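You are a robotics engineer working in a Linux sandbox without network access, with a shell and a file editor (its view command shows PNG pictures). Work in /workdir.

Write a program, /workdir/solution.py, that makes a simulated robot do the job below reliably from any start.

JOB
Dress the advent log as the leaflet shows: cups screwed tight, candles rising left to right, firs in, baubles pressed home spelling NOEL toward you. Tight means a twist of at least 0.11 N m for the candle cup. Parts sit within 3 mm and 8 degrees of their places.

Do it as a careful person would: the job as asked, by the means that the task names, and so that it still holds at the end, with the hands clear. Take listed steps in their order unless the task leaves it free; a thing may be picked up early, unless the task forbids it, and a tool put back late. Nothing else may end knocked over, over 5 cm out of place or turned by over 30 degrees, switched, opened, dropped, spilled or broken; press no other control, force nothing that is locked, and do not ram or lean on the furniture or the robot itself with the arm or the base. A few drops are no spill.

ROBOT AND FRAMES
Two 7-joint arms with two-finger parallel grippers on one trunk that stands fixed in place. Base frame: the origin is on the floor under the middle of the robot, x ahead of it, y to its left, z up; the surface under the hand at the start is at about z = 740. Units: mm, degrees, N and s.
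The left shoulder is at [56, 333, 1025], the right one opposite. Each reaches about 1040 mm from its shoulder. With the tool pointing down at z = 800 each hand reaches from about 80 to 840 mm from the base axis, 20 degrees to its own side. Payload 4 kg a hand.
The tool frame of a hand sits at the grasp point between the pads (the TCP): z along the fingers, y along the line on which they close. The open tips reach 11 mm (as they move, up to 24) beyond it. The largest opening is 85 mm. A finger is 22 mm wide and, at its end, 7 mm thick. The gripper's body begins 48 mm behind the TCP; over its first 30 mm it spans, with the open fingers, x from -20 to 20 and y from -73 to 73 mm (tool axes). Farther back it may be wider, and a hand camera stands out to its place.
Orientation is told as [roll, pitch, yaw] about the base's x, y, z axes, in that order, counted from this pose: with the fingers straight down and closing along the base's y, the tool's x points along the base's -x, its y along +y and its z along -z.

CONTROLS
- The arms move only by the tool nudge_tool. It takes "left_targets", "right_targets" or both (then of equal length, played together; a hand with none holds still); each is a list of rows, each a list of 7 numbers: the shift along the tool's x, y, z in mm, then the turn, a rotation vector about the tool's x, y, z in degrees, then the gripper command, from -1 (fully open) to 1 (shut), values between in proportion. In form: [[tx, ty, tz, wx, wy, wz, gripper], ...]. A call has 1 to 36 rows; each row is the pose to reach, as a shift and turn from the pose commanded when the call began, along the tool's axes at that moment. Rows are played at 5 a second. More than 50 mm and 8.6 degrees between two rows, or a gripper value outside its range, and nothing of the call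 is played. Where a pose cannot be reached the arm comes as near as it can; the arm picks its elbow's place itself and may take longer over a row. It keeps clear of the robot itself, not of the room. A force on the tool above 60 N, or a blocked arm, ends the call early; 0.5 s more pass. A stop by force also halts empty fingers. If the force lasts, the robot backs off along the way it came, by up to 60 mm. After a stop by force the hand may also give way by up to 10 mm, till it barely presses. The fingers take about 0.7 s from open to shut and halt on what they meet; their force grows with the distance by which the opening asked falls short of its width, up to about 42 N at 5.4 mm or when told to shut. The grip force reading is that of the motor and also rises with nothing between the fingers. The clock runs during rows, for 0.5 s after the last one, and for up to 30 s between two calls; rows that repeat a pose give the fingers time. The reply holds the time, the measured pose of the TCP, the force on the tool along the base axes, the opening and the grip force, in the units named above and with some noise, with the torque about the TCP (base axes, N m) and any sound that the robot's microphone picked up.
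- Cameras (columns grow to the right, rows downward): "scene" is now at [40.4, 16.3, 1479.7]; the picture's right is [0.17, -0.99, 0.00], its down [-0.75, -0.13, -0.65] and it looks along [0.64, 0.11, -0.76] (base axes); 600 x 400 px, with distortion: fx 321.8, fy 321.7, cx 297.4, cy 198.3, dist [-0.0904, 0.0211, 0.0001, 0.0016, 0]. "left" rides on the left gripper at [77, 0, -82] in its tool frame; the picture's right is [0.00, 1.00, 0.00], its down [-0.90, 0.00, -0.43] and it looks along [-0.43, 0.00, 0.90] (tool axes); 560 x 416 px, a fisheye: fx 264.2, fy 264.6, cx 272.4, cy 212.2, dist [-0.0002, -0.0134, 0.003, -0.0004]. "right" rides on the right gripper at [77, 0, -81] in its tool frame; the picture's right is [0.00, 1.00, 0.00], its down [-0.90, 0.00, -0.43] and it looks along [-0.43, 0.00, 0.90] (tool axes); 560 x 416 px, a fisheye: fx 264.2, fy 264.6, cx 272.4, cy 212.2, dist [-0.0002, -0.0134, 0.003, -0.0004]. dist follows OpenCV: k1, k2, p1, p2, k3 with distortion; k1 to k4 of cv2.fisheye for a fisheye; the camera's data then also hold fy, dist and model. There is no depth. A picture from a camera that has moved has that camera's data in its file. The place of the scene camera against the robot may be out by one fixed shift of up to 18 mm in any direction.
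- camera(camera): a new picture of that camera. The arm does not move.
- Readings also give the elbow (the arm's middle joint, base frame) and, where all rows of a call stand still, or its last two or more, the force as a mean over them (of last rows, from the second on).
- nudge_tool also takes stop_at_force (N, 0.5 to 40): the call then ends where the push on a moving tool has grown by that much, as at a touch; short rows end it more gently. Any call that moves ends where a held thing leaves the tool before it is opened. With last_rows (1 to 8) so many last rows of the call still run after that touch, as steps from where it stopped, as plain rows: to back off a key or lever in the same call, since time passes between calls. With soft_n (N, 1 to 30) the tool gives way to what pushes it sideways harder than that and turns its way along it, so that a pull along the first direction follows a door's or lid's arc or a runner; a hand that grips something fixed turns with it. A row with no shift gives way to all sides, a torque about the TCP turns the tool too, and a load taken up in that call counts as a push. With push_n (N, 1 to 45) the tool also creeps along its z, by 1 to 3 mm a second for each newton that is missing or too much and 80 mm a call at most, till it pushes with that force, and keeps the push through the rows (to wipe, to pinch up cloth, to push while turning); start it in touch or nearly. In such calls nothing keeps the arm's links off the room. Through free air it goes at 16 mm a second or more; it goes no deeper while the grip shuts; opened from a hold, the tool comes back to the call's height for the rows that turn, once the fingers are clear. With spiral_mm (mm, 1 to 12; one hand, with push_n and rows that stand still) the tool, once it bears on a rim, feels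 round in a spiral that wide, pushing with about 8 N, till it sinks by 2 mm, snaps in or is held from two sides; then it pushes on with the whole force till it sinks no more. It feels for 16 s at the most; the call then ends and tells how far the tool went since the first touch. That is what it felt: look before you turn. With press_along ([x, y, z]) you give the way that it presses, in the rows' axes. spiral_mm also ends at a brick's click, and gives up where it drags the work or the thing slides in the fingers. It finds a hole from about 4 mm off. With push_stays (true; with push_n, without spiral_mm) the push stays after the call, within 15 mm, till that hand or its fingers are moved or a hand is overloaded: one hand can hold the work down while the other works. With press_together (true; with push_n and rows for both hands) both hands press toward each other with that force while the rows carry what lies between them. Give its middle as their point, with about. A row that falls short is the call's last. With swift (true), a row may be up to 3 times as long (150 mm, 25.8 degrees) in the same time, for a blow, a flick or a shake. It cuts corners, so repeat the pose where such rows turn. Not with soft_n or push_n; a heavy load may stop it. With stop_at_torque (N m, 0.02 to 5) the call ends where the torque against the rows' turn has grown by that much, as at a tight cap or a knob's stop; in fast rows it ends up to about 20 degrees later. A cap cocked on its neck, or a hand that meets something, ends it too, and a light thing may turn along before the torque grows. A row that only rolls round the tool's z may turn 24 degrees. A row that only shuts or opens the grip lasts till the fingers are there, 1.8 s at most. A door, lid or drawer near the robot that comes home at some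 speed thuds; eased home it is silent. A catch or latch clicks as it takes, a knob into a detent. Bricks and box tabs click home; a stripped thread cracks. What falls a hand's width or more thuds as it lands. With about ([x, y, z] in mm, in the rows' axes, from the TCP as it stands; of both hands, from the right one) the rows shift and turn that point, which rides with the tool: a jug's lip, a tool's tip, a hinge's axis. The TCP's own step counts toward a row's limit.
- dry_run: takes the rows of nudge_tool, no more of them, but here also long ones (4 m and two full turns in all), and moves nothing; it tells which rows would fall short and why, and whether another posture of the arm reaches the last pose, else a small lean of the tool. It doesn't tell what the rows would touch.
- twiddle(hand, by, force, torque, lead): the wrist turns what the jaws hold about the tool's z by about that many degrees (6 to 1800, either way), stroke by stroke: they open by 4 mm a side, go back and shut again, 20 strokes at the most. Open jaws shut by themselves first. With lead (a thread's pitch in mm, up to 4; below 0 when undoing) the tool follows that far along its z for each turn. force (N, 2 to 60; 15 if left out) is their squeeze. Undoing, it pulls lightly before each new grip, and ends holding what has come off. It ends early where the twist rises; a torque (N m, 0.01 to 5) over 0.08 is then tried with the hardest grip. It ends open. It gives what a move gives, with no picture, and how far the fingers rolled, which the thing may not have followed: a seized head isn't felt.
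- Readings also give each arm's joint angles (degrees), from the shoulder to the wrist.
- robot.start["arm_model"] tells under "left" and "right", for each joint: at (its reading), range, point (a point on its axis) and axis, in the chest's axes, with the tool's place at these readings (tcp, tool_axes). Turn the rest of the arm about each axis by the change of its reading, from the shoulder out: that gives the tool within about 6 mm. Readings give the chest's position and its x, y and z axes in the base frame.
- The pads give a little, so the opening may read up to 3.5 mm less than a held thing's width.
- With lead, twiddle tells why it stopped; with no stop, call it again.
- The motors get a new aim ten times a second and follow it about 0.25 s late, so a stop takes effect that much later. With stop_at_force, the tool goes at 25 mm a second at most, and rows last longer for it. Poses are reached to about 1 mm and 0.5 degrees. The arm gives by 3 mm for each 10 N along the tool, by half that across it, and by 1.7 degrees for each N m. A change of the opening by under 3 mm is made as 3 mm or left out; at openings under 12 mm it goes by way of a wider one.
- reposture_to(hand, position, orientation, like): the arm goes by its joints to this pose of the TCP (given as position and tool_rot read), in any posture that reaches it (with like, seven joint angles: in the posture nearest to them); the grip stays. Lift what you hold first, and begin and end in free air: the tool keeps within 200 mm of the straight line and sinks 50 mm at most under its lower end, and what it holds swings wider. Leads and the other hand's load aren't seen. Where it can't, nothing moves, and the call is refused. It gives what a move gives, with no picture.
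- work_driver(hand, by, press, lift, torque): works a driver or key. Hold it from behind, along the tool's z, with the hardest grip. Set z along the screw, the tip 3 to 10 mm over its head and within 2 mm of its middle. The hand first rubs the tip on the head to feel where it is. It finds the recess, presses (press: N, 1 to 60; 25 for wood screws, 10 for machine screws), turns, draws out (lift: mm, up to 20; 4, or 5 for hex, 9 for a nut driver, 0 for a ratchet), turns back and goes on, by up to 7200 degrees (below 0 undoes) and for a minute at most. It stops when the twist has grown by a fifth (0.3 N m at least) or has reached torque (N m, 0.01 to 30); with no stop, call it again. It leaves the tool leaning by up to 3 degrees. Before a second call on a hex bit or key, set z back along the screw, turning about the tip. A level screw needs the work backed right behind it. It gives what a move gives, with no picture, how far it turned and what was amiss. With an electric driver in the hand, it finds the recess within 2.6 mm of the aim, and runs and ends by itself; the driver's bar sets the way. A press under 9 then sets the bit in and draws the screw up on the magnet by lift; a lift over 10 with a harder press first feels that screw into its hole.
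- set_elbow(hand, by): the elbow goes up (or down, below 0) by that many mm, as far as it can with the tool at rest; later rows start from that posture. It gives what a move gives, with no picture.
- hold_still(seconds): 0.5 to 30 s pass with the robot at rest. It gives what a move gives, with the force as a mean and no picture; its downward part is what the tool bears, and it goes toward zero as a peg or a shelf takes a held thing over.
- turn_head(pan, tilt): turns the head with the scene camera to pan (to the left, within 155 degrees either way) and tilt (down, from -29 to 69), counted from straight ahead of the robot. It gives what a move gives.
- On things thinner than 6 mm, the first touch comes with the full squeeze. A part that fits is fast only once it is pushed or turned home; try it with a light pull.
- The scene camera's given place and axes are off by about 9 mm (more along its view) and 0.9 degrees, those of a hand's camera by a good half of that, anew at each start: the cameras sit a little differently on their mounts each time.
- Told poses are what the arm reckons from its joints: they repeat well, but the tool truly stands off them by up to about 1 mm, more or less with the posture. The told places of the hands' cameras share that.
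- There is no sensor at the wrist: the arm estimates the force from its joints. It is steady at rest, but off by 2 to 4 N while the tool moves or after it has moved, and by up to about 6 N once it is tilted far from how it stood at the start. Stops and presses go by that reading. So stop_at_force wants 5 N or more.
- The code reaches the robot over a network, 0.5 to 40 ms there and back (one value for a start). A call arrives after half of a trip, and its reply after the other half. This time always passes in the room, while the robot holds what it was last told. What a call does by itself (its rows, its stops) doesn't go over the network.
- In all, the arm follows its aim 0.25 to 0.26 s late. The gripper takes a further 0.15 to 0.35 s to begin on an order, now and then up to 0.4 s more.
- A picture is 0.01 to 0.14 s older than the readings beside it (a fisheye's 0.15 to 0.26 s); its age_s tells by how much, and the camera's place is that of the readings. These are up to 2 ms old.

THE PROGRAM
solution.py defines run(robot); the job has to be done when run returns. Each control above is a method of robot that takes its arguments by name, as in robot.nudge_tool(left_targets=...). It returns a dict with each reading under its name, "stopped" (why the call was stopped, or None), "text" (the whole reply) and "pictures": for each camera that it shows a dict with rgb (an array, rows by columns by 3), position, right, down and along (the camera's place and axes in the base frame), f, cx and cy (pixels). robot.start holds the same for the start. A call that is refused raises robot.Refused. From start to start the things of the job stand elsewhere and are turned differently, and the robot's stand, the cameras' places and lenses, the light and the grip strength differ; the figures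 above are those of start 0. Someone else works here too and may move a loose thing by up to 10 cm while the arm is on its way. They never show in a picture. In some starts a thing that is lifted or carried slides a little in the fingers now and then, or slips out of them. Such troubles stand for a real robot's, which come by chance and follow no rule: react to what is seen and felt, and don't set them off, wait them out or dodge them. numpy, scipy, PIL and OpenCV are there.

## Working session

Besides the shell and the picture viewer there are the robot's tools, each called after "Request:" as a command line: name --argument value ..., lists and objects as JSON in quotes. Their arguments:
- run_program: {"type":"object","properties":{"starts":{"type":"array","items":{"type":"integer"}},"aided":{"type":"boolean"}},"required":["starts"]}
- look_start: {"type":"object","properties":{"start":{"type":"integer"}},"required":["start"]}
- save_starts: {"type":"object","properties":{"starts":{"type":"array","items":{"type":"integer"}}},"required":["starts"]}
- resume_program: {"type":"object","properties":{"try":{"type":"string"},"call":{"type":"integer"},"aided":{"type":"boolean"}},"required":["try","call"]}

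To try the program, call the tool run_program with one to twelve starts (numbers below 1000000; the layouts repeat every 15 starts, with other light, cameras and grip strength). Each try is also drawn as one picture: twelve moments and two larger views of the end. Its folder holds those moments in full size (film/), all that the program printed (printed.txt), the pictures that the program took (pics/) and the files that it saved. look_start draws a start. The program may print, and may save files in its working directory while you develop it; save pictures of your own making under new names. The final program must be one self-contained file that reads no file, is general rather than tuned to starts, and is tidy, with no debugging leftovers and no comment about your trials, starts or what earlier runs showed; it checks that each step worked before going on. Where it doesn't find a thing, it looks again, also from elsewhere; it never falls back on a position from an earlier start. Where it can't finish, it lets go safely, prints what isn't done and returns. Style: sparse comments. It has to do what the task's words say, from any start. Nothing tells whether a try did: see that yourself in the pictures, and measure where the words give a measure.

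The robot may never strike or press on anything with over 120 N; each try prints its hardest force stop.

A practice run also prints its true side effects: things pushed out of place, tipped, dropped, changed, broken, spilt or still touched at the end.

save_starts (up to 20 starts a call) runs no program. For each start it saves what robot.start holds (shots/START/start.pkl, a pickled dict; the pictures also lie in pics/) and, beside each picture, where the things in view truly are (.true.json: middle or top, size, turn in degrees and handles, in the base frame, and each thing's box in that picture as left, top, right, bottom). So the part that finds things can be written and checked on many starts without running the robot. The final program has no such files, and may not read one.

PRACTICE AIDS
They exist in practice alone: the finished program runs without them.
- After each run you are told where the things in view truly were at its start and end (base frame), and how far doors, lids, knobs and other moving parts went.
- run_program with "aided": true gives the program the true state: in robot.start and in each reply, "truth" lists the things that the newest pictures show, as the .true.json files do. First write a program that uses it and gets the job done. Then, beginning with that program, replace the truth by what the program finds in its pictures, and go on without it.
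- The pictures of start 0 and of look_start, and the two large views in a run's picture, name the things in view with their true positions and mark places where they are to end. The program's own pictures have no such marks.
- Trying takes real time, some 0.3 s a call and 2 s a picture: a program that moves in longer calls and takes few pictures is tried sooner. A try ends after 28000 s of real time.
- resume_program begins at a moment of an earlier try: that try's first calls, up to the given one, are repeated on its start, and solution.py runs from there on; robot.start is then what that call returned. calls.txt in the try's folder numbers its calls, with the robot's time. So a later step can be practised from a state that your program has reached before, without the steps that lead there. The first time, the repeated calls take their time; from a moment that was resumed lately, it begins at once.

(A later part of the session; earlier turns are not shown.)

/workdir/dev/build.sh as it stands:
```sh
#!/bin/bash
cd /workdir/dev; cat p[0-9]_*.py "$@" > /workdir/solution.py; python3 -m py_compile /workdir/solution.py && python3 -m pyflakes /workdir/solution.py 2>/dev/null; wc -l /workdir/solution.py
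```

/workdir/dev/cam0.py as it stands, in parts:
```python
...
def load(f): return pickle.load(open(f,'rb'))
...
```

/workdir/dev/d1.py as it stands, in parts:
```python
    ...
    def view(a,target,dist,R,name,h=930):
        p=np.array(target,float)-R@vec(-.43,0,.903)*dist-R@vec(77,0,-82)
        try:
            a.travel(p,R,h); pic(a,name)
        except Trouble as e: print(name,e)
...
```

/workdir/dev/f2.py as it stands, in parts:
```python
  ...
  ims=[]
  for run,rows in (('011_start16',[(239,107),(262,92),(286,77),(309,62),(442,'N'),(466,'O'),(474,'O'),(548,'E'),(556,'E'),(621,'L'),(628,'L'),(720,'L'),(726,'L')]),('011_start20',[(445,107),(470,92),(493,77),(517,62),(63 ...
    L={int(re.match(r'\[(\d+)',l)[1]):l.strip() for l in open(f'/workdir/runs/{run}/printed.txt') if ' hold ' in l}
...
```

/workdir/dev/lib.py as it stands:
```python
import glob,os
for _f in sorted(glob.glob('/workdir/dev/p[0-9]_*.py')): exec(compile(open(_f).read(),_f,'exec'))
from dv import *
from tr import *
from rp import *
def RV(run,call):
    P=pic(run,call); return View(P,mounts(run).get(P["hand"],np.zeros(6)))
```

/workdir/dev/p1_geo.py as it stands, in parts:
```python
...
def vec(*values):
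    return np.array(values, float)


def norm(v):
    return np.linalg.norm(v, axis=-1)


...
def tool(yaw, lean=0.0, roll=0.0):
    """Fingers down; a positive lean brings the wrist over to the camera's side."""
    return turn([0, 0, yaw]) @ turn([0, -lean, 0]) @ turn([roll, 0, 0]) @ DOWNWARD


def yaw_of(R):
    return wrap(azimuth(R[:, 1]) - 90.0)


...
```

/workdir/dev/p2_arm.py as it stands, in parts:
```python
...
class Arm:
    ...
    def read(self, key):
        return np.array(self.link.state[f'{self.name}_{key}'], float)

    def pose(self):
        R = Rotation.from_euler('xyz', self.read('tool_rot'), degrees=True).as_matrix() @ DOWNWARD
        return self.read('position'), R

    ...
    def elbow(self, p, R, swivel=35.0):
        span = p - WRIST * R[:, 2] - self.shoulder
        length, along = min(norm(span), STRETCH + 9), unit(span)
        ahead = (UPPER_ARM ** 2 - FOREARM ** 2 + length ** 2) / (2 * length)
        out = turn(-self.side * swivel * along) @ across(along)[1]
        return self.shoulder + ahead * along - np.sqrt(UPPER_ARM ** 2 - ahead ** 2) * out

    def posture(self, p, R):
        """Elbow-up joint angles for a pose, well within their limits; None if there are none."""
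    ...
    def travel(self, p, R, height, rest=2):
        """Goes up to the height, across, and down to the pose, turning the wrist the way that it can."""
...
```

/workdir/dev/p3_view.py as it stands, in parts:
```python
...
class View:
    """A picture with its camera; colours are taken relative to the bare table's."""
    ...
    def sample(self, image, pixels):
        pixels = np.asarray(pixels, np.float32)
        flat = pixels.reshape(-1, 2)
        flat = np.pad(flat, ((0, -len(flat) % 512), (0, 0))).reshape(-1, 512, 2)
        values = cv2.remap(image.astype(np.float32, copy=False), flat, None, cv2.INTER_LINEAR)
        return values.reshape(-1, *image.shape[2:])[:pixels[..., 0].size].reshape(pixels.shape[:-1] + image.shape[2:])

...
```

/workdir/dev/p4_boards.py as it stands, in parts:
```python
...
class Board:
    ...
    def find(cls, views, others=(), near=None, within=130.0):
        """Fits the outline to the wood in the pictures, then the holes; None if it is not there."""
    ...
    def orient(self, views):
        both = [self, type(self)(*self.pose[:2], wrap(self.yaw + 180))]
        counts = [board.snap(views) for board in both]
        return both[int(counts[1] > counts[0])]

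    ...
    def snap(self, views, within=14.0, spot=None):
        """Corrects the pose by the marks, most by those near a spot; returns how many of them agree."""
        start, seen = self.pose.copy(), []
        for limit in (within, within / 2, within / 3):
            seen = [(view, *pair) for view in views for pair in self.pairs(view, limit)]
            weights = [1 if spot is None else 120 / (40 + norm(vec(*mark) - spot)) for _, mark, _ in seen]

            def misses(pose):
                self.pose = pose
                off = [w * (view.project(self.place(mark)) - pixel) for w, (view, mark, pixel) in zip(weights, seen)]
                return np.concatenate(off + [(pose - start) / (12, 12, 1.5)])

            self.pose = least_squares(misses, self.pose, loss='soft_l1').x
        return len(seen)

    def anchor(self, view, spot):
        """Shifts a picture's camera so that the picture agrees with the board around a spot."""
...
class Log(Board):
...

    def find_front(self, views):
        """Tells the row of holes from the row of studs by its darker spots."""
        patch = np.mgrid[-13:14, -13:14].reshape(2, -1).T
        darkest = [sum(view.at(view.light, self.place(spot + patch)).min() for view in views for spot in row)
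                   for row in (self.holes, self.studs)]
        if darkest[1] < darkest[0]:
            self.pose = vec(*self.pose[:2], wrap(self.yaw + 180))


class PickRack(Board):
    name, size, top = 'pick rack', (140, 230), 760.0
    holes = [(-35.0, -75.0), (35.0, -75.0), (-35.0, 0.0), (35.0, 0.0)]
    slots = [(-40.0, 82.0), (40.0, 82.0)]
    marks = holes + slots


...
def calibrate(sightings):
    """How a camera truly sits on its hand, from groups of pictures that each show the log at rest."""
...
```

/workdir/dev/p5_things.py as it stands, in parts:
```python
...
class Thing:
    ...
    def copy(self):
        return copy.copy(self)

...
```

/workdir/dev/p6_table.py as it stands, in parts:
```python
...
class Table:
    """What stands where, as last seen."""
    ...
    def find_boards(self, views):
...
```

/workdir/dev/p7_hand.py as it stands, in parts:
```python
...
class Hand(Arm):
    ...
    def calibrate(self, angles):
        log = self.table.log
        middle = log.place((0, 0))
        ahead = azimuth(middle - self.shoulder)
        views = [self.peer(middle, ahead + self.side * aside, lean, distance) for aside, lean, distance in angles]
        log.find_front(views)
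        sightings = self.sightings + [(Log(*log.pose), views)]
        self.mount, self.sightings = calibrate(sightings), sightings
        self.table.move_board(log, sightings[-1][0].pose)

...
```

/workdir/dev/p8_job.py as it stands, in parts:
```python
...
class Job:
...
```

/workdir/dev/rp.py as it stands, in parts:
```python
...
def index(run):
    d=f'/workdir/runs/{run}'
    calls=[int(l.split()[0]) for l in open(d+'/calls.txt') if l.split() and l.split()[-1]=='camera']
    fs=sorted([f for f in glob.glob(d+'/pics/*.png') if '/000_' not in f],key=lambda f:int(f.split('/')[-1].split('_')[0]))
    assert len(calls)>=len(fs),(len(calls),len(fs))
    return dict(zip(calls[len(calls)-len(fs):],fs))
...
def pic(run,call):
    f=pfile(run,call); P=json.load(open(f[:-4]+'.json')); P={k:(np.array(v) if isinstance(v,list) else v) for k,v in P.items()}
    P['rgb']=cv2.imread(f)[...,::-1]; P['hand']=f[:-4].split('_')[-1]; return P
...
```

```bash
cd /workdir/dev; cat > ed.py <<'E'
def sub(f,a,b,n=1):
    s=open(f).read(); assert s.count(a)>=1,(f,a); open(f,'w').write(s.replace(a,b,n))
def between(f,a,b,new):
    s=open(f).read(); i=s.index(a); j=s.index(b,i) if b else len(s); open(f,'w').write(s[:i]+new+s[j:])
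E
python3 - <<'E'
from ed import *
f='p4_boards.py'
between(f,'    def find_front(self','class PickRack','\n')
sub(f,'''        counts = [board.snap(views) for board in both]
        return both[int(counts[1] > counts[0])]''','''        return max(both, key=lambda board: board.snap(views, 20.0))''')
sub(f,'returns how many of them agree.','returns the darkness of those that agree.')
sub(f,'''        return len(seen)

    def anchor''','''        return sum(view.sample(view.light, pixel) ** 2 for view, _, pixel in seen)

    def anchor''')
sub('p7_hand.py','''        log.find_front(views)
        sightings = self.sightings + [(Log(*log.pose), views)]
''','''        sightings = self.sightings + [(Log.find(views, near=log.pose) or Log(*log.pose), views)]
''')
E
cat > f4.py <<'E'
from lib import *
np.set_printoptions(precision=1,suppress=True,linewidth=200)
for run in ['012_start%d'%n for n in (31,32,33,34,35,37)]+['011_start20','011_start16']:
    I=list(index(run)); Z=lambda c:View(pic(run,c)); tb=Table(); tb.find_boards([Z(c) for c in I[:2]]); log=tb.log
    views=[Z(c) for c in I[2:6]]; seen=Log.find(views,near=log.pose); p=seen.pose.copy()
    sc=[float(Log(*p[:2],p[2]+k).snap(views,20.)) for k in (0,180)]
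    print(run,log.pose,p,np.array(sc),calibrate([(seen,views)]),seen.pose)
E
python3 f4.py; grep -n "" ../runs/012_start35/printed.txt | sed -n '5,7p' >/dev/null; python3 - <<'E'
import json,glob
from lib import *
for f in sorted(glob.glob('/workdir/runs/012_start35/pics/*.json'))[-3:]:
    print(f[-16:], json.load(open(f))['position'])
E
ls ../runs/012_start35/film
```

```text
012_start31 [708. -96. -90.] [712.6 -75.5 -92. ] [70.9 18.1] [-4.1  2.   0.4 -0.1 -0.1 -0.1] [716.3 -78.8 -91.8]
012_start32 [ 610.4   39.  -126. ] [621.4  45.8  51.4] [68.4 16.1] [-0.6  4.6  7.3 -0.4  0.1  0.2] [629.2  49.   51.3]
012_start33 [704.9   9.6 -87. ] [712.   24.7 -86.2] [59.3 11.1] [-4.8 -1.3 -6.  -0.   0.4  0.3] [710.8  21.  -86.3]
012_start34 [ 696.  -52. -102.] [ 695.1  -62.  -103.2] [55.2  6.8] [-3.7 -0.8 -2.2 -0.7  0.2  0.3] [ 697.3  -64.  -103.6]
012_start35 [690.  -82.1 -75.3] [694.3 -82.7 103.7] [53.8 15.9] [ 0.3  5.2  9.  -0.2  0.2 -0.2] [702.6 -81.5 103.9]
012_start37 [678.4  37.2 -90.2] [686.8  49.1 -89.6] [44.   6.7] [ 3.7 -4.4  3.5  0.4  0.1  0.2] [679.9  49.8 -89.6]
011_start20 [710.6 -82.6 -75.5] [701.3 -88.6 104.4] [42.8 10.4] [ 6.7  3.4  8.   0.6 -0.1  0. ] [701.7 -82.4 104. ]
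011_start16 [ 700. -100.  -93.] [713.2 -82.4 -91.3] [53.5  3.8] [ 2.3 -0.4 -1.4 -0.8 -0.1  0.1] [715.8 -80.2 -92.1]
cs/053_left.json [479.7, 128.5, 931.4]
cs/057_left.json [465.1, 195.6, 912.3]
s/077_right.json [477.3, -255.0, 911.4]
00_0s.png
01_16s.png
02_27s.png
03_41s.png
04_52s.png
05_68s.png
06_81s.png
07_99s.png
08_116s.png
09_129s.png
10_147s.png
11_160s.png
```

```bash
cd /workdir/dev; cat > e7.py <<'E'

np.set_printoptions(precision=0, suppress=True, linewidth=200)
def swivel(h):
    p,R=h.pose(); e=h.read('elbow')
    return min(range(-90,120),key=lambda s:norm(h.elbow(p,R,s)-e))
def run(robot):
    if 'arm_model' not in robot.start:
        robot.start['arm_model']={k:{'point':[[56,s*333,0],[56,s*333,0]]} for k,s in (('left',1),('right',-1))}
    J=Job(robot); h=J.right; h.opening=0
    def show(t):
        p,R=h.pose(); print(t,p,round(yaw_of(R)),'q',h.read('joint angles'),'sw',swivel(h),'model',h.posture(p,R), (J.link.state.get('stopped') or '')[:150])
    show('start'); print(h.shoulder, robot.start['arm_model']['right'].get('range'))
    c=J.link.call
    def call(control,**k):
        r=c(control,**k); show(control+str(len(k.get('right_targets',[])))); return r
    J.link.call=call
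    try: h.travel(vec(452,-391,783),tool(-30),830)
    except Trouble as e: print(e); print(J.link.state['text'][:900])
E
./build.sh e7.py
```

```text
1834 /workdir/solution.py
```

Request:
resume_program --try "012_start35" --call 62

```text
start 35: the program ran to its end; ended at 157 s after 3 calls; force stops 0; side effects: log cup is still touched; picture: runs/013_start35/film.png
truly, at the start (base frame, mm): birch log middle [702.0, -83.0, 768.0], turned 104.0 degrees; advent candle middle [707.0, -401.0, 775.0], turned -80.0 degrees; advent candle middle [759.0, -327.0, 783.0], turned -80.0 degrees; advent candle middle [696.0, -338.0, 790.0], turned -80.0 degrees; advent candle middle [770.0, -390.0, 798.0], turned -80.0 degrees; flat fir middle [752.0, 251.0, 794.0], turned -91.0 degrees; flat fir middle [751.0, 171.0, 794.0], turned -91.0 degrees; candle cup middle [551.0, -186.0, 754.0], turned 163.0 degrees; letter bauble middle [669.0, 177.0, 779.0], turned -91.0 degrees; candle cup middle [422.0, -327.0, 754.0], turned 60.0 degrees; letter bauble middle [472.0, 312.0, 757.0], turned 94.0 degrees; candle cup middle [545.0, -293.0, 754.0], turned -106.0 degrees; letter bauble middle [626.0, 303.0, 763.0], turned 125.0 degrees; candle cup middle [606.0, -353.0, 754.0], turned -103.0 degrees; letter bauble middle [485.0, 131.0, 757.0], turned 108.0 degrees; pick rack middle [669.0, 212.0, 750.0], turned -91.0 degrees
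truly, at the end (base frame, mm): birch log middle [702.0, -83.0, 768.0], turned 104.0 degrees; advent candle middle [707.0, -401.0, 775.0], turned -80.0 degrees; advent candle middle [759.0, -327.0, 783.0], turned -80.0 degrees; advent candle middle [696.0, -338.0, 790.0], turned -80.0 degrees; advent candle middle [770.0, -390.0, 798.0], turned -80.0 degrees; flat fir middle [752.0, 251.0, 794.0], turned -91.0 degrees; flat fir middle [751.0, 171.0, 794.0], turned -91.0 degrees; candle cup middle [551.0, -186.0, 754.0], turned 163.0 degrees; letter bauble middle [669.0, 177.0, 779.0], turned -91.0 degrees; candle cup middle [422.0, -327.0, 754.0], turned 60.0 degrees; letter bauble middle [472.0, 312.0, 757.0], turned 94.0 degrees; candle cup middle [459.0, -381.0, 886.0], turned -107.0 degrees; letter bauble middle [626.0, 303.0, 763.0], turned 125.0 degrees; candle cup middle [606.0, -353.0, 754.0], turned -103.0 degrees; letter bauble middle [400.0, 342.0, 757.0], turned -91.0 degrees; candle rack middle [733.0, -364.0, 748.0], turned -80.0 degrees
start [ 545. -293.  793.] -30 q [-163.  -44. -155.   97.  -24.   45.  169.] sw -18 model [-24.  51. -47.  97.  45.  53. 108.] 
[  60. -330. 1025.] [[-175.0, 175.0], [-126.0, 126.0], [-175.0, 175.0], [2.0, 145.0], [-175.0, 175.0], [-117.0, 117.0], [-175.0, 175.0]]
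nudge_tool9 [ 460. -381.  832.] -30 q [-176.  -31. -159.  112.  -16.   40.  175.] sw -12 model [-43.  42. -56. 112.  45.  52. 113.] 
nudge_tool3 [ 460. -381.  900.] -30 q [-168.  -26. -149.  107.  -15.   52.  175.] sw -15 model [-48.  36. -63. 107.  37.  61. 120.] 
reposture_to was refused: it found no way there; nothing moved
time: 157.1
left_position: [369.9, 379.5, 1090.1]
left_tool_rot: [0.1, -26.9, -22.0]
left_wrist_force: [0.1, -0.3, 0.6]
left_ft_torque: [-0.07, -0.04, -0.09]
left_finger_gap: 85.2
left_grasp_force: 0.1
left_joint angles: [-30.5, -13.8, -0.5, 116.2, -23.8, 62.3, -119.8]
left_elbow: [-28.9, 284.0, 1433.0]
right_position: [459.8, -381.3, 899.8]
right_tool_rot: [-0.6, 0.0, -30.4]
right_wrist_force: [-0.9, -1.2, 0.1]
right_ft_torque: [0.1, -0.05, -0.16]
right_finger_gap: 29.2
right_grasp_force: 36.2
right_joint angles: [-167.9, -25.5, -149.2, 106.6, -15.4, 52.3, 175.4]
right_elbow: [236.0, -274.9, 1403.1]
right joints allow a turn about the tool's z of: [360.0, 0.0]
chest position: [-0.1, -0.0, 1024.8]
chest axes: [[1.0, 0.0, 0.0], [0.0, 1.0, 0.0], [0.0, 0.0, 1.0]]
head pan, tilt: [7.4, 46.6]
```

```bash
cd /workdir/dev && ls && cat build.sh && wc -l p*_*.py && cat p1_geo.py p2_arm.py
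```

```text
base0.py
build.sh
c1.py
c10.py
c11.py
c2.py
c3.py
c4.py
c5.py
c6.py
c7.py
c8.py
c9.py
cam0.py
d1.py
dbg.py
dv.py
e1.py
e2.py
e3.py
e4.py
e5.py
e6.py
e7.py
ed.py
f1.py
f2.py
f3.py
f4.py
kin0.py
lib.py
mock.py
mont.py
mounts.pkl
old1
p1_geo.py
p2_arm.py
p3_view.py
p4_boards.py
p5_things.py
p6_table.py
p7_hand.py
p8_job.py
rp.py
tr.py
#!/bin/bash
cd /workdir/dev; cat p[0-9]_*.py "$@" > /workdir/solution.py; python3 -m py_compile /workdir/solution.py && python3 -m pyflakes /workdir/solution.py 2>/dev/null; wc -l /workdir/solution.py
   93 p1_geo.py
  181 p2_arm.py
  124 p3_view.py
  161 p4_boards.py
  365 p5_things.py
  254 p6_table.py
  173 p7_hand.py
  465 p8_job.py
 1816 total
"""Dresses the advent log: cups, candles, firs and baubles, in the order of the leaflet.

Units are mm, degrees and N. Poses are a point and a rotation matrix in the base frame.
"""
import copy
import heapq
import itertools

import cv2
import numpy as np
from scipy import ndimage
from scipy.optimize import least_squares
from scipy.spatial.transform import Rotation

UP = np.array([0.0, 0.0, 1.0])
DOWNWARD = np.diag([-1.0, 1.0, -1.0])


class Trouble(Exception):
    """A step did not work out."""


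# ---------------------------------------------------------------- geometry

def vec(*values):
    return np.array(values, float)


def norm(v):
    return np.linalg.norm(v, axis=-1)


def unit(v):
    v = np.asarray(v, float)
    return v / np.maximum(norm(v), 1e-9)[..., None]


def wrap(angle):
    return (angle + 180.0) % 360.0 - 180.0


def heading(angle):
    a = np.radians(angle)
    return np.stack([np.cos(a), np.sin(a), np.zeros_like(a)], -1)


def azimuth(v):
    return np.degrees(np.arctan2(v[..., 1], v[..., 0]))


def angle_between(a, b):
    return np.degrees(np.arccos(np.clip(np.sum(unit(a) * unit(b), -1), -1, 1)))


def signed_angle(a, b, axis):
    return np.degrees(np.arctan2(np.cross(a, b) @ axis, a @ b - (a @ axis) * (b @ axis)))


def turn(rotvec):
    return Rotation.from_rotvec(rotvec, degrees=True).as_matrix()


def rotvec_of(R):
    return Rotation.from_matrix(R).as_rotvec(degrees=True)


def turn_onto(a, b):
    """The shortest turn that takes direction a to direction b."""
    return turn(unit(np.cross(a, b)) * angle_between(a, b))


def tool(yaw, lean=0.0, roll=0.0):
    """Fingers down; a positive lean brings the wrist over to the camera's side."""
    return turn([0, 0, yaw]) @ turn([0, -lean, 0]) @ turn([roll, 0, 0]) @ DOWNWARD


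def yaw_of(R):
    return wrap(azimuth(R[:, 1]) - 90.0)


def by_nearness(wanted):
    """Angles all round, the nearest to the wanted one first."""
    return [wanted + step for step in sorted(range(-170, 181, 10), key=abs)]


def at_height(p, z):
    return vec(p[0], p[1], z)


def across(axis):
    """Two unit vectors square to an axis."""
    a = unit(np.cross(axis, UP if abs(axis[2]) < 0.9 else vec(1, 0, 0)))
    return a, np.cross(axis, a)


# ---------------------------------------------------------------- arms

MAX_GAP = 85.0
UPPER_ARM, FOREARM, WRIST = 420.8, 314.3, 309.5
STRETCH = 722.0


def tip_reach(gap):
    """How far the fingertips stand beyond the TCP."""
    return float(np.interp(gap, [0, 22, 30, 45, 60, 71, 85], [24, 24, 23.5, 21.7, 18.8, 15.8, 11]))


def apart(balls, others):
    return (norm(balls[:, None, :3] - others[:, :3]) - balls[:, 3:] - others[:, 3]).min()


class Arm:
    def __init__(self, link, name):
        self.link, self.name = link, name
        self.side = 1.0 if name == 'left' else -1.0
        joints = np.array(link.state['arm_model'][name]['point']) @ np.array(link.state['chest axes'])
        self.shoulder = at_height(joints[0], joints[1][2]) + link.state['chest position']
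        self.aim = self.pose()
        self.opening = MAX_GAP

    def read(self, key):
        return np.array(self.link.state[f'{self.name}_{key}'], float)

    def pose(self):
        R = Rotation.from_euler('xyz', self.read('tool_rot'), degrees=True).as_matrix() @ DOWNWARD
        return self.read('position'), R

    @property
    def gap(self):
        return float(self.read('finger_gap'))

    def stretch(self, p, R):
        return norm(p - WRIST * R[:, 2] - self.shoulder)

    def elbow(self, p, R, swivel=35.0):
        span = p - WRIST * R[:, 2] - self.shoulder
        length, along = min(norm(span), STRETCH + 9), unit(span)
        ahead = (UPPER_ARM ** 2 - FOREARM ** 2 + length ** 2) / (2 * length)
        out = turn(-self.side * swivel * along) @ across(along)[1]
        return self.shoulder + ahead * along - np.sqrt(UPPER_ARM ** 2 - ahead ** 2) * out

    def posture(self, p, R):
        """Elbow-up joint angles for a pose, well within their limits; None if there are none."""
        if not 270 < self.stretch(p, R) < STRETCH + 9:
            return None
        for swivel in (35, 55, 15, -5, -25):
            elbow = self.elbow(p, R, swivel)
            upper, fore = unit(elbow - self.shoulder), unit(p - WRIST * R[:, 2] - elbow)
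            hinges = np.cross(UP, upper), np.cross(upper, fore), np.cross(fore, R[:, 2])
            q = vec(-self.side * azimuth(upper), angle_between(UP, upper),
                    self.side * signed_angle(hinges[0], hinges[1], upper), angle_between(upper, fore),
                    self.side * signed_angle(hinges[1], hinges[2], fore), angle_between(fore, R[:, 2]),
                    self.side * signed_angle(hinges[2], -R[:, 1], R[:, 2]))
            if abs(q[4]) < 125 and 10 < q[5] < 113 and abs(q[6]) < 170:
                return q
        return None

    def reaches(self, p, R):
        return self.posture(p, R) is not None

    def balls(self, p, R, gap):
        """The hand and the forearm as rows of middle and radius."""
        finger = gap / 2 + 5
        hand = np.array([(0, finger, 0, 20), (0, -finger, 0, 20), (0, 48, -52, 27), (0, -48, -52, 27), (0, 0, -62, 32),
                         (72, 0, -84, 36), (0, 0, -105, 48), (0, 0, -165, 62), (0, 0, -235, 55)], float)
        hand[:, :3] = p + hand[:, :3] @ R.T
        forearm = np.linspace(p - WRIST * R[:, 2], self.elbow(p, R), 5)
        return np.vstack([hand, np.column_stack([forearm, np.full(5, 54)])])

    def rows(self, poses):
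        p0, R0 = self.aim
        grip = float(np.clip(1 - 2 * self.opening / MAX_GAP, -1, 1))
        return [[*map(float, R0.T @ (p - p0)), *map(float, rotvec_of(R0.T @ R)), grip] for p, R in poses]

    def play(self, poses, step=45.0, rest=1, **options):
        """Runs through the poses; True if nothing stopped the arm."""
        way = [self.aim]
        for b, B in poses:
            a, A = way[-1]
            w = rotvec_of(A.T @ B)
            count = int(max(1, np.ceil(norm(b - a) / step), np.ceil(norm(w) / 8.2)))
            way += [(a + share * (b - a), A @ turn(share * w)) for share in np.arange(1, count + 1) / count]
        way = way[1:] + way[-1:] * rest
        while way:
            count = next((i for i, (_, R) in enumerate(way[:36]) if norm(rotvec_of(self.aim[1].T @ R)) > 170), 36)
            part, way = way[:count], way[count:]
            reply = self.link.call('nudge_tool', **{f'{self.name}_targets': self.rows(part)}, **options)
            if reply['stopped'] or 'push_n' in options:
                self.aim = self.pose()
                return not reply['stopped']
            self.aim = part[-1]
        (p, R), (here, facing) = self.aim, self.pose()
        share = 1.0 if self.off(p, R) > 4 else 0.25
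        self.aim = p + share * (here - p), R @ turn(share * rotvec_of(R.T @ facing))
        return True

    def off(self, p, R):
        here, facing = self.pose()
        return max(norm(here - p), 2 * norm(rotvec_of(facing.T @ R)))

    def move(self, p, R=None, **options):
        return self.play([(np.array(p, float), self.aim[1] if R is None else R)], **options)

    def shift(self, by, **options):
        return self.move(self.aim[0] + by, **options)

    def settle(self, p, R, within=1.2):
        """Takes out what is left of the distance to a pose."""
        for _ in range(2):
            here, facing = self.pose()
            if self.off(p, R) < within:
                break
            self.move(self.aim[0] + p - here, R @ facing.T @ self.aim[1])

    def open_to(self, gap):
        self.opening = gap
        self.play([self.aim], rest=1 + int(abs(self.gap - gap) > 25))

    def travel(self, p, R, height, rest=2):
        """Goes up to the height, across, and down to the pose, turning the wrist the way that it can."""
        q = self.posture(p, R)
        if q is None:
            raise Trouble(f'the {self.name} arm cannot reach {np.round(p)}')
        a, A = self.aim
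        now = self.read('joint angles')
        tilt = rotvec_of(turn_onto(A[:, 2], R[:, 2]))
        spin = signed_angle(turn(tilt) @ A[:, 1], R[:, 1], -R[:, 2])
        swing = wrap(azimuth(p - self.shoulder) - azimuth(a - self.shoulder))
        spin += 360 * round((swing - spin - self.side * (q[6] - now[6])) / 360)
        start, end = at_height(a, max(a[2], height)), at_height(p, max(p[2], height))
        count = int(max(1, np.ceil(norm(end - start) / 44), np.ceil(np.hypot(spin, norm(tilt)) / 8)))
        poses = []
        for share in np.arange(count + 1) / count:
            facing = turn(share * tilt) @ A @ turn([0, 0, -share * spin])
            poses.append((self.within_reach(start + share * (end - start), facing), facing))
        if not self.play(poses[int(norm(start - a) < 1):] + [(p, R)], rest=rest):
            raise Trouble(f'the {self.name} arm was stopped: {self.link.state["stopped"]}')
        if self.off(p, R) > 6:
            self.reposture(self.within_reach(at_height(p, max(p[2], height + 70)), R), R)
            self.move(p, R, rest=rest)
        self.settle(p, R, 2.5)
        if self.off(p, R) > 6:
            raise Trouble(f'the {self.name} arm fell short of {np.round(p)}')

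    def within_reach(self, p, R):
        inward = unit(at_height(self.shoulder - p, 0))
        while self.stretch(p, R) > STRETCH + 6 and norm((self.shoulder - p)[:2]) > 300:
            p = p + 3 * inward
        return p

    def reposture(self, p, R):
        here, facing = self.aim
        if here[2] < p[2] - 20:
            self.move(self.within_reach(at_height(here, p[2]), facing))
        q = self.posture(p, R)
        angles = Rotation.from_matrix(R @ DOWNWARD).as_euler('xyz', degrees=True)
        options = {} if q is None else {'like': q.tolist()}
        self.link.call('reposture_to', hand=self.name, position=p.tolist(), orientation=angles.tolist(), **options)
        self.aim = self.pose()


class Link:
    """The robot and its newest readings."""

    def __init__(self, robot):
        self.robot, self.state = robot, dict(robot.start)

    def call(self, control, **arguments):
        try:
            reply = getattr(self.robot, control)(**arguments)
        except self.robot.Refused as refusal:
            raise Trouble(f'{control} was refused: {refusal}')
        self.state.update(reply)
        return reply
```

```bash
cd /workdir/dev && cat p3_view.py p4_boards.py
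```

```text
# ---------------------------------------------------------------- pictures

TABLE = 740.0

# Bounds on log red/green, log green/blue and log brightness.
TINTS = {
    'table': ((-0.06, 0.06), (-0.1, 0.085), (-0.8, None)),
    'wood': ((0.065, 0.32), (0.13, 0.52), (-0.8, None)),
    'brass': ((0.08, 0.62), (0.43, None), (-2.2, None)),
    'red': ((0.36, None), (None, 0.27), (-2.6, None)),
    'green': ((None, -0.14), (0.1, None), (-2.2, None)),
    'blue': ((None, -0.16), (None, -0.12), (-2.6, None)),
    'copper': ((0.33, 0.85), (0.18, 0.62), (-2.2, -0.4)),
    'champagne': ((0.02, 0.095), (0.085, 0.25), (-0.9, None)),
}


class View:
    """A picture with its camera; colours are taken relative to the bare table's."""

    def __init__(self, picture, mount=(0, 0, 0, 0, 0, 0)):
        self.picture = picture
        self.told = np.array([picture['right'], picture['down'], picture['along']], float)
        self.focal = vec(picture['f'], picture['fy'])
        self.middle = vec(picture['cx'], picture['cy'])
        self.remount(mount)
        rgb = np.asarray(picture['rgb'], np.float32) + 6
        self.size = rgb.shape[1::-1]
        self.pixels = np.dstack(np.meshgrid(*map(np.arange, self.size))).astype(float)
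        spots, colours = self.on_level(self.pixels[::4, ::4], TABLE), rgb[::4, ::4]
        bare = (spots[..., 0] > 300) & (spots[..., 0] < 850) & (abs(spots[..., 1] - 100) < 550)
        bare &= (colours.min(-1) > 70) & (colours[..., 0] < 1.6 * colours[..., 2])
        self.white = np.median(colours[bare], 0) if bare.sum() > 200 else vec(180, 166, 140)
        self.logs = np.log(rgb / self.white).astype(np.float32)
        smooth = cv2.GaussianBlur(self.logs, (0, 0), 0.7)
        self.light = self.logs.mean(-1)
        self.warm = smooth[..., 0] - smooth[..., 1]
        self.yellow = smooth[..., 1] - smooth[..., 2]
        self.tints = {}

    def remount(self, mount):
        """Corrects the told place of the camera by a shift and a turn in its own axes."""
        self.origin = self.picture['position'] + np.asarray(mount[:3], float) @ self.told
        self.axes = turn(mount[3:]).T @ self.told

    def project(self, points):
        local = (np.asarray(points, float) - self.origin) @ self.axes.T
        radius = norm(local[..., :2]) + 1e-9
        angle = np.arctan2(radius, local[..., 2])
        return local[..., :2] * (angle * self.bend(angle) / radius)[..., None] * self.focal + self.middle

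    def bend(self, angle):
        return 1 + angle ** 2 * np.polyval(self.picture['dist'][::-1], angle ** 2)

    def rays(self, pixels):
        flat = (np.asarray(pixels, float) - self.middle) / self.focal
        angle = radius = norm(flat) + 1e-9
        for _ in range(4):
            angle = radius / self.bend(angle)
        local = np.concatenate([flat * (np.sin(angle) / radius)[..., None], np.cos(angle)[..., None]], -1)
        return local @ self.axes

    def on_level(self, pixels, z):
        rays = self.rays(pixels)
        return self.origin + rays * ((z - self.origin[2]) / np.minimum(rays[..., 2], -1e-3))[..., None]

    def sample(self, image, pixels):
        pixels = np.asarray(pixels, np.float32)
        flat = pixels.reshape(-1, 2)
        flat = np.pad(flat, ((0, -len(flat) % 512), (0, 0))).reshape(-1, 512, 2)
        values = cv2.remap(image.astype(np.float32, copy=False), flat, None, cv2.INTER_LINEAR)
        return values.reshape(-1, *image.shape[2:])[:pixels[..., 0].size].reshape(pixels.shape[:-1] + image.shape[2:])

    def at(self, image, points):
        return self.sample(image, self.project(points))

    def unobstructed(self):
        """The pixels inside the lens's circle that the open fingers leave free."""
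        u, v = (self.pixels - self.middle).transpose(2, 0, 1)
        return (np.hypot(u, v) < 272) & ((v < 32) | ((abs(u) < 58) & (v < 160)))

    def draw(self, solids, low=(0, 0), shape=None, zoom=1):
        """The share of each pixel that convex solids cover."""
        shape = shape or self.size[::-1]
        canvas = np.zeros(np.multiply(shape, zoom), np.uint8)
        for solid in solids:
            corners = ((self.project(solid) - low + 0.5) * zoom - 0.5) * 16
            cv2.fillConvexPoly(canvas, cv2.convexHull(np.round(corners).astype(np.int32)), 255, cv2.LINE_8, 4)
        return cv2.resize(canvas, shape[::-1], interpolation=cv2.INTER_AREA).astype(np.float32) / 255

    def without(self, solids, margin=5):
        return 1 - cv2.dilate(self.draw(solids), np.ones((margin, margin)))

    def tint(self, name):
        """How much each pixel looks like a material, from 0 to 1."""
        if name not in self.tints:
            share = 1.0
            for image, (low, high) in zip((self.warm, self.yellow, self.light), TINTS[name]):
                if low is not None:
                    share = share * np.clip(0.5 + (image - low) / (0.03 + 0.4 * abs(low)), 0, 1)
                if high is not None:
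                    share = share * np.clip(0.5 + (high - image) / (0.03 + 0.4 * abs(high)), 0, 1)
            self.tints[name] = share.astype(np.float32)
        return self.tints[name]

    def marks(self):
        """Pixels at the middles of dark spots in wood."""
        if 'marks' not in self.tints:
            bright = np.exp(self.light)
            around = cv2.morphologyEx(bright, cv2.MORPH_CLOSE, np.ones((17, 17), np.uint8))
            depth = 1 - bright / around
            labels, _ = ndimage.label((depth > 0.42) & (around > 0.45))
            spots = []
            for i, box in enumerate(ndimage.find_objects(labels), 1):
                box = tuple(slice(max(s.start - 5, 0), s.stop + 5) for s in box)
                reach = ndimage.distance_transform_edt(labels[box] != i)
                ring = (reach > 2.5) & (reach < 4.5)
                if self.tint('wood')[box][ring].mean() > 0.8 and depth[box][ring].max() < 0.36:
                    weight = np.maximum(depth[box] - 0.2, 0) * (reach < 2.5)
                    spots.append(np.average(self.pixels[box].reshape(-1, 2), 0, weight.ravel()))
            self.tints['marks'] = np.reshape(spots, (-1, 2))
        return self.tints['marks']


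# ---------------------------------------------------------------- log and racks

AREA = ((240.0, 900.0), (-600.0, 640.0))
CELL = 4.0
GRID = np.stack(np.meshgrid(*(np.arange(low, high, CELL) for low, high in AREA), indexing='ij'), -1)
ROW = (-99.0, -33.0, 33.0, 99.0)


def level(z):
    return np.dstack([GRID, np.full(GRID.shape[:2], z)])


class Board:
    """A flat piece of wood. Its own x runs to the right and its y to the back, seen from its front."""
    name, size, top, marks, laden = '', (0, 0), 0.0, (), ()

    def __init__(self, x, y, yaw):
        self.pose = vec(x, y, yaw)

    @property
    def yaw(self):
        return self.pose[2]

    def place(self, local, z=None):
        local = np.asarray(local, float)
        return (at_height(self.pose, self.top if z is None else z)
                + local[..., :1] * heading(self.yaw) + local[..., 1:] * heading(self.yaw + 90))

    def clearance(self, points):
        offset = np.asarray(points)[..., :2] - self.pose[:2]
        local = np.stack([offset @ heading(self.yaw)[:2], offset @ heading(self.yaw + 90)[:2]], -1)
        beyond = abs(local) - np.array(self.size) / 2
        return norm(np.maximum(beyond, 0)) + np.minimum(beyond.max(-1), 0)

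    def solids(self):
        corners = np.array([(-1, -1), (1, -1), (1, 1), (-1, 1)]) * self.size / 2
        cuts = [corners * (0.25, 1) + (share * self.size[0], 0) for share in (-0.375, -0.125, 0.125, 0.375)]
        return [np.vstack([self.place(cut), self.place(cut, TABLE)]) for cut in cuts]

    @classmethod
    def find(cls, views, others=(), near=None, within=130.0):
        """Fits the outline to the wood in the pictures, then the holes; None if it is not there."""
        points = level(cls.top)
        votes = [v.at(v.tint('wood') - v.tint('table') + sum(map(v.tint, cls.laden)), points) for v in views]
        wood = np.clip(np.sum(votes, 0) / np.maximum(np.sum(np.abs(votes), 0), 1), -1, 1)
        for other in others:
            wood[other.clearance(points) < 0] = -0.5
        allowed = True if near is None else norm(GRID - near[:2]) < within
        half = int(norm(vec(*cls.size)) / 2 / CELL) + 6
        window = np.stack(np.mgrid[-half:half + 1, -half:half + 1], -1) * CELL
        best = (0.0, None)
        for yaw in np.arange(-180.0, 0.0, 3.0):
            outside = cls(0, 0, yaw).clearance(window)
            inner, rim, ring = outside < 0, (outside < 0) & (outside > -16), (outside > 0) & (outside < 16)
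            kernel = 0.4 * inner / inner.sum() + 0.3 * rim / rim.sum() - 0.3 * ring / ring.sum()
            score = cv2.filter2D(wood, -1, kernel.astype(np.float32), borderType=cv2.BORDER_CONSTANT) * allowed
            i = np.unravel_index(score.argmax(), score.shape)
            if score[i] > best[0]:
                best = (score[i], cls(*GRID[i], yaw))
        score, board = best
        if score < 0.5:
            return None
        return board.orient(views)

    def orient(self, views):
        both = [self, type(self)(*self.pose[:2], wrap(self.yaw + 180))]
        return max(both, key=lambda board: board.snap(views, 20.0))

    def pairs(self, view, within):
        """The marks that a picture shows, as (place on the board, pixel)."""
        pixels = view.marks()
        if not len(pixels) or not len(self.marks):
            return []
        gaps = norm(self.place(self.marks)[:, None] - view.on_level(pixels, self.top))
        return [(mark, pixels[row.argmin()]) for mark, row in zip(self.marks, gaps) if row.min() < within]

    def snap(self, views, within=14.0, spot=None):
        """Corrects the pose by the marks, most by those near a spot; returns the darkness of those that agree."""
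        start, seen = self.pose.copy(), []
        for limit in (within, within / 2, within / 3):
            seen = [(view, *pair) for view in views for pair in self.pairs(view, limit)]
            weights = [1 if spot is None else 120 / (40 + norm(vec(*mark) - spot)) for _, mark, _ in seen]

            def misses(pose):
                self.pose = pose
                off = [w * (view.project(self.place(mark)) - pixel) for w, (view, mark, pixel) in zip(weights, seen)]
                return np.concatenate(off + [(pose - start) / (12, 12, 1.5)])

            self.pose = least_squares(misses, self.pose, loss='soft_l1').x
        return sum(view.sample(view.light, pixel) ** 2 for view, _, pixel in seen)

    def anchor(self, view, spot):
        """Shifts a picture's camera so that the picture agrees with the board around a spot."""
        seen = type(self)(*self.pose)
        seen.snap([view], 7.0, spot)
        view.origin = view.origin + self.place(spot) - seen.place(spot)
        return view


class Log(Board):
    name, size, top = 'log', (360, 114), 785.0
    studs = [(x, 30.0) for x in ROW]
    holes = [(x, -30.0) for x in ROW]
    slots = [(-152.0, 0.0), (152.0, 0.0)]
    marks = holes + slots

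    def pinch(self, stud, yaw, lean):
        """The pose of a hand whose fingertips hold a stud."""
        R = tool(self.yaw + yaw, lean)
        return self.place(stud, self.top + 2 + 11 * np.sin(np.radians(abs(lean)))) - 24 * R[:, 2], R


class PickRack(Board):
    name, size, top = 'pick rack', (140, 230), 760.0
    holes = [(-35.0, -75.0), (35.0, -75.0), (-35.0, 0.0), (35.0, 0.0)]
    slots = [(-40.0, 82.0), (40.0, 82.0)]
    marks = holes + slots


class CandleRack(Board):
    name, size, top, laden = 'candle rack', (120, 120), 756.0, ('red',)
    holes = [(x, y) for y in (-32.0, 32.0) for x in (-32.0, 32.0)]

    def orient(self, views):
        return CandleRack(*self.pose[:2], (self.yaw + 135) % 90 - 135)


class Seat:
    """A place on a board: the height of its mouth over the board, and how far a part's foot goes in."""

    def __init__(self, board, spot, mouth, depth):
        self.board, self.spot, self.mouth, self.depth = board, spot, mouth, depth

    @property
    def foot(self):
        return self.board.place(self.spot, self.board.top + self.mouth - self.depth)


def calibrate(sightings):
    """How a camera truly sits on its hand, from groups of pictures that each show the log at rest."""
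    state = np.concatenate([np.zeros(6)] + [log.pose for log, _ in sightings])

    def misses(values):
        for (log, views), pose in zip(sightings, values[6:].reshape(-1, 3)):
            log.pose = pose
            for view in views:
                view.remount(values[:6])
        off = [(view.project(log.place(mark)) - pixel) / 0.5 for log, view, mark, pixel in seen]
        return np.concatenate(off + [values[:6] / (4, 4, 7, 0.4, 0.4, 0.4)])

    seen = []
    misses(state)
    for within in (20, 6, 3):
        seen = [(log, view, *pair) for log, views in sightings for view in views for pair in log.pairs(view, within)]
        state = least_squares(misses, state, loss='soft_l1', f_scale=1.5).x
        left_over = misses(state)
    if len(seen) < 10 or np.sqrt(np.mean(left_over ** 2)) > 2:
        raise Trouble('the holes of the log were not seen well enough')
    return state[:6]
```

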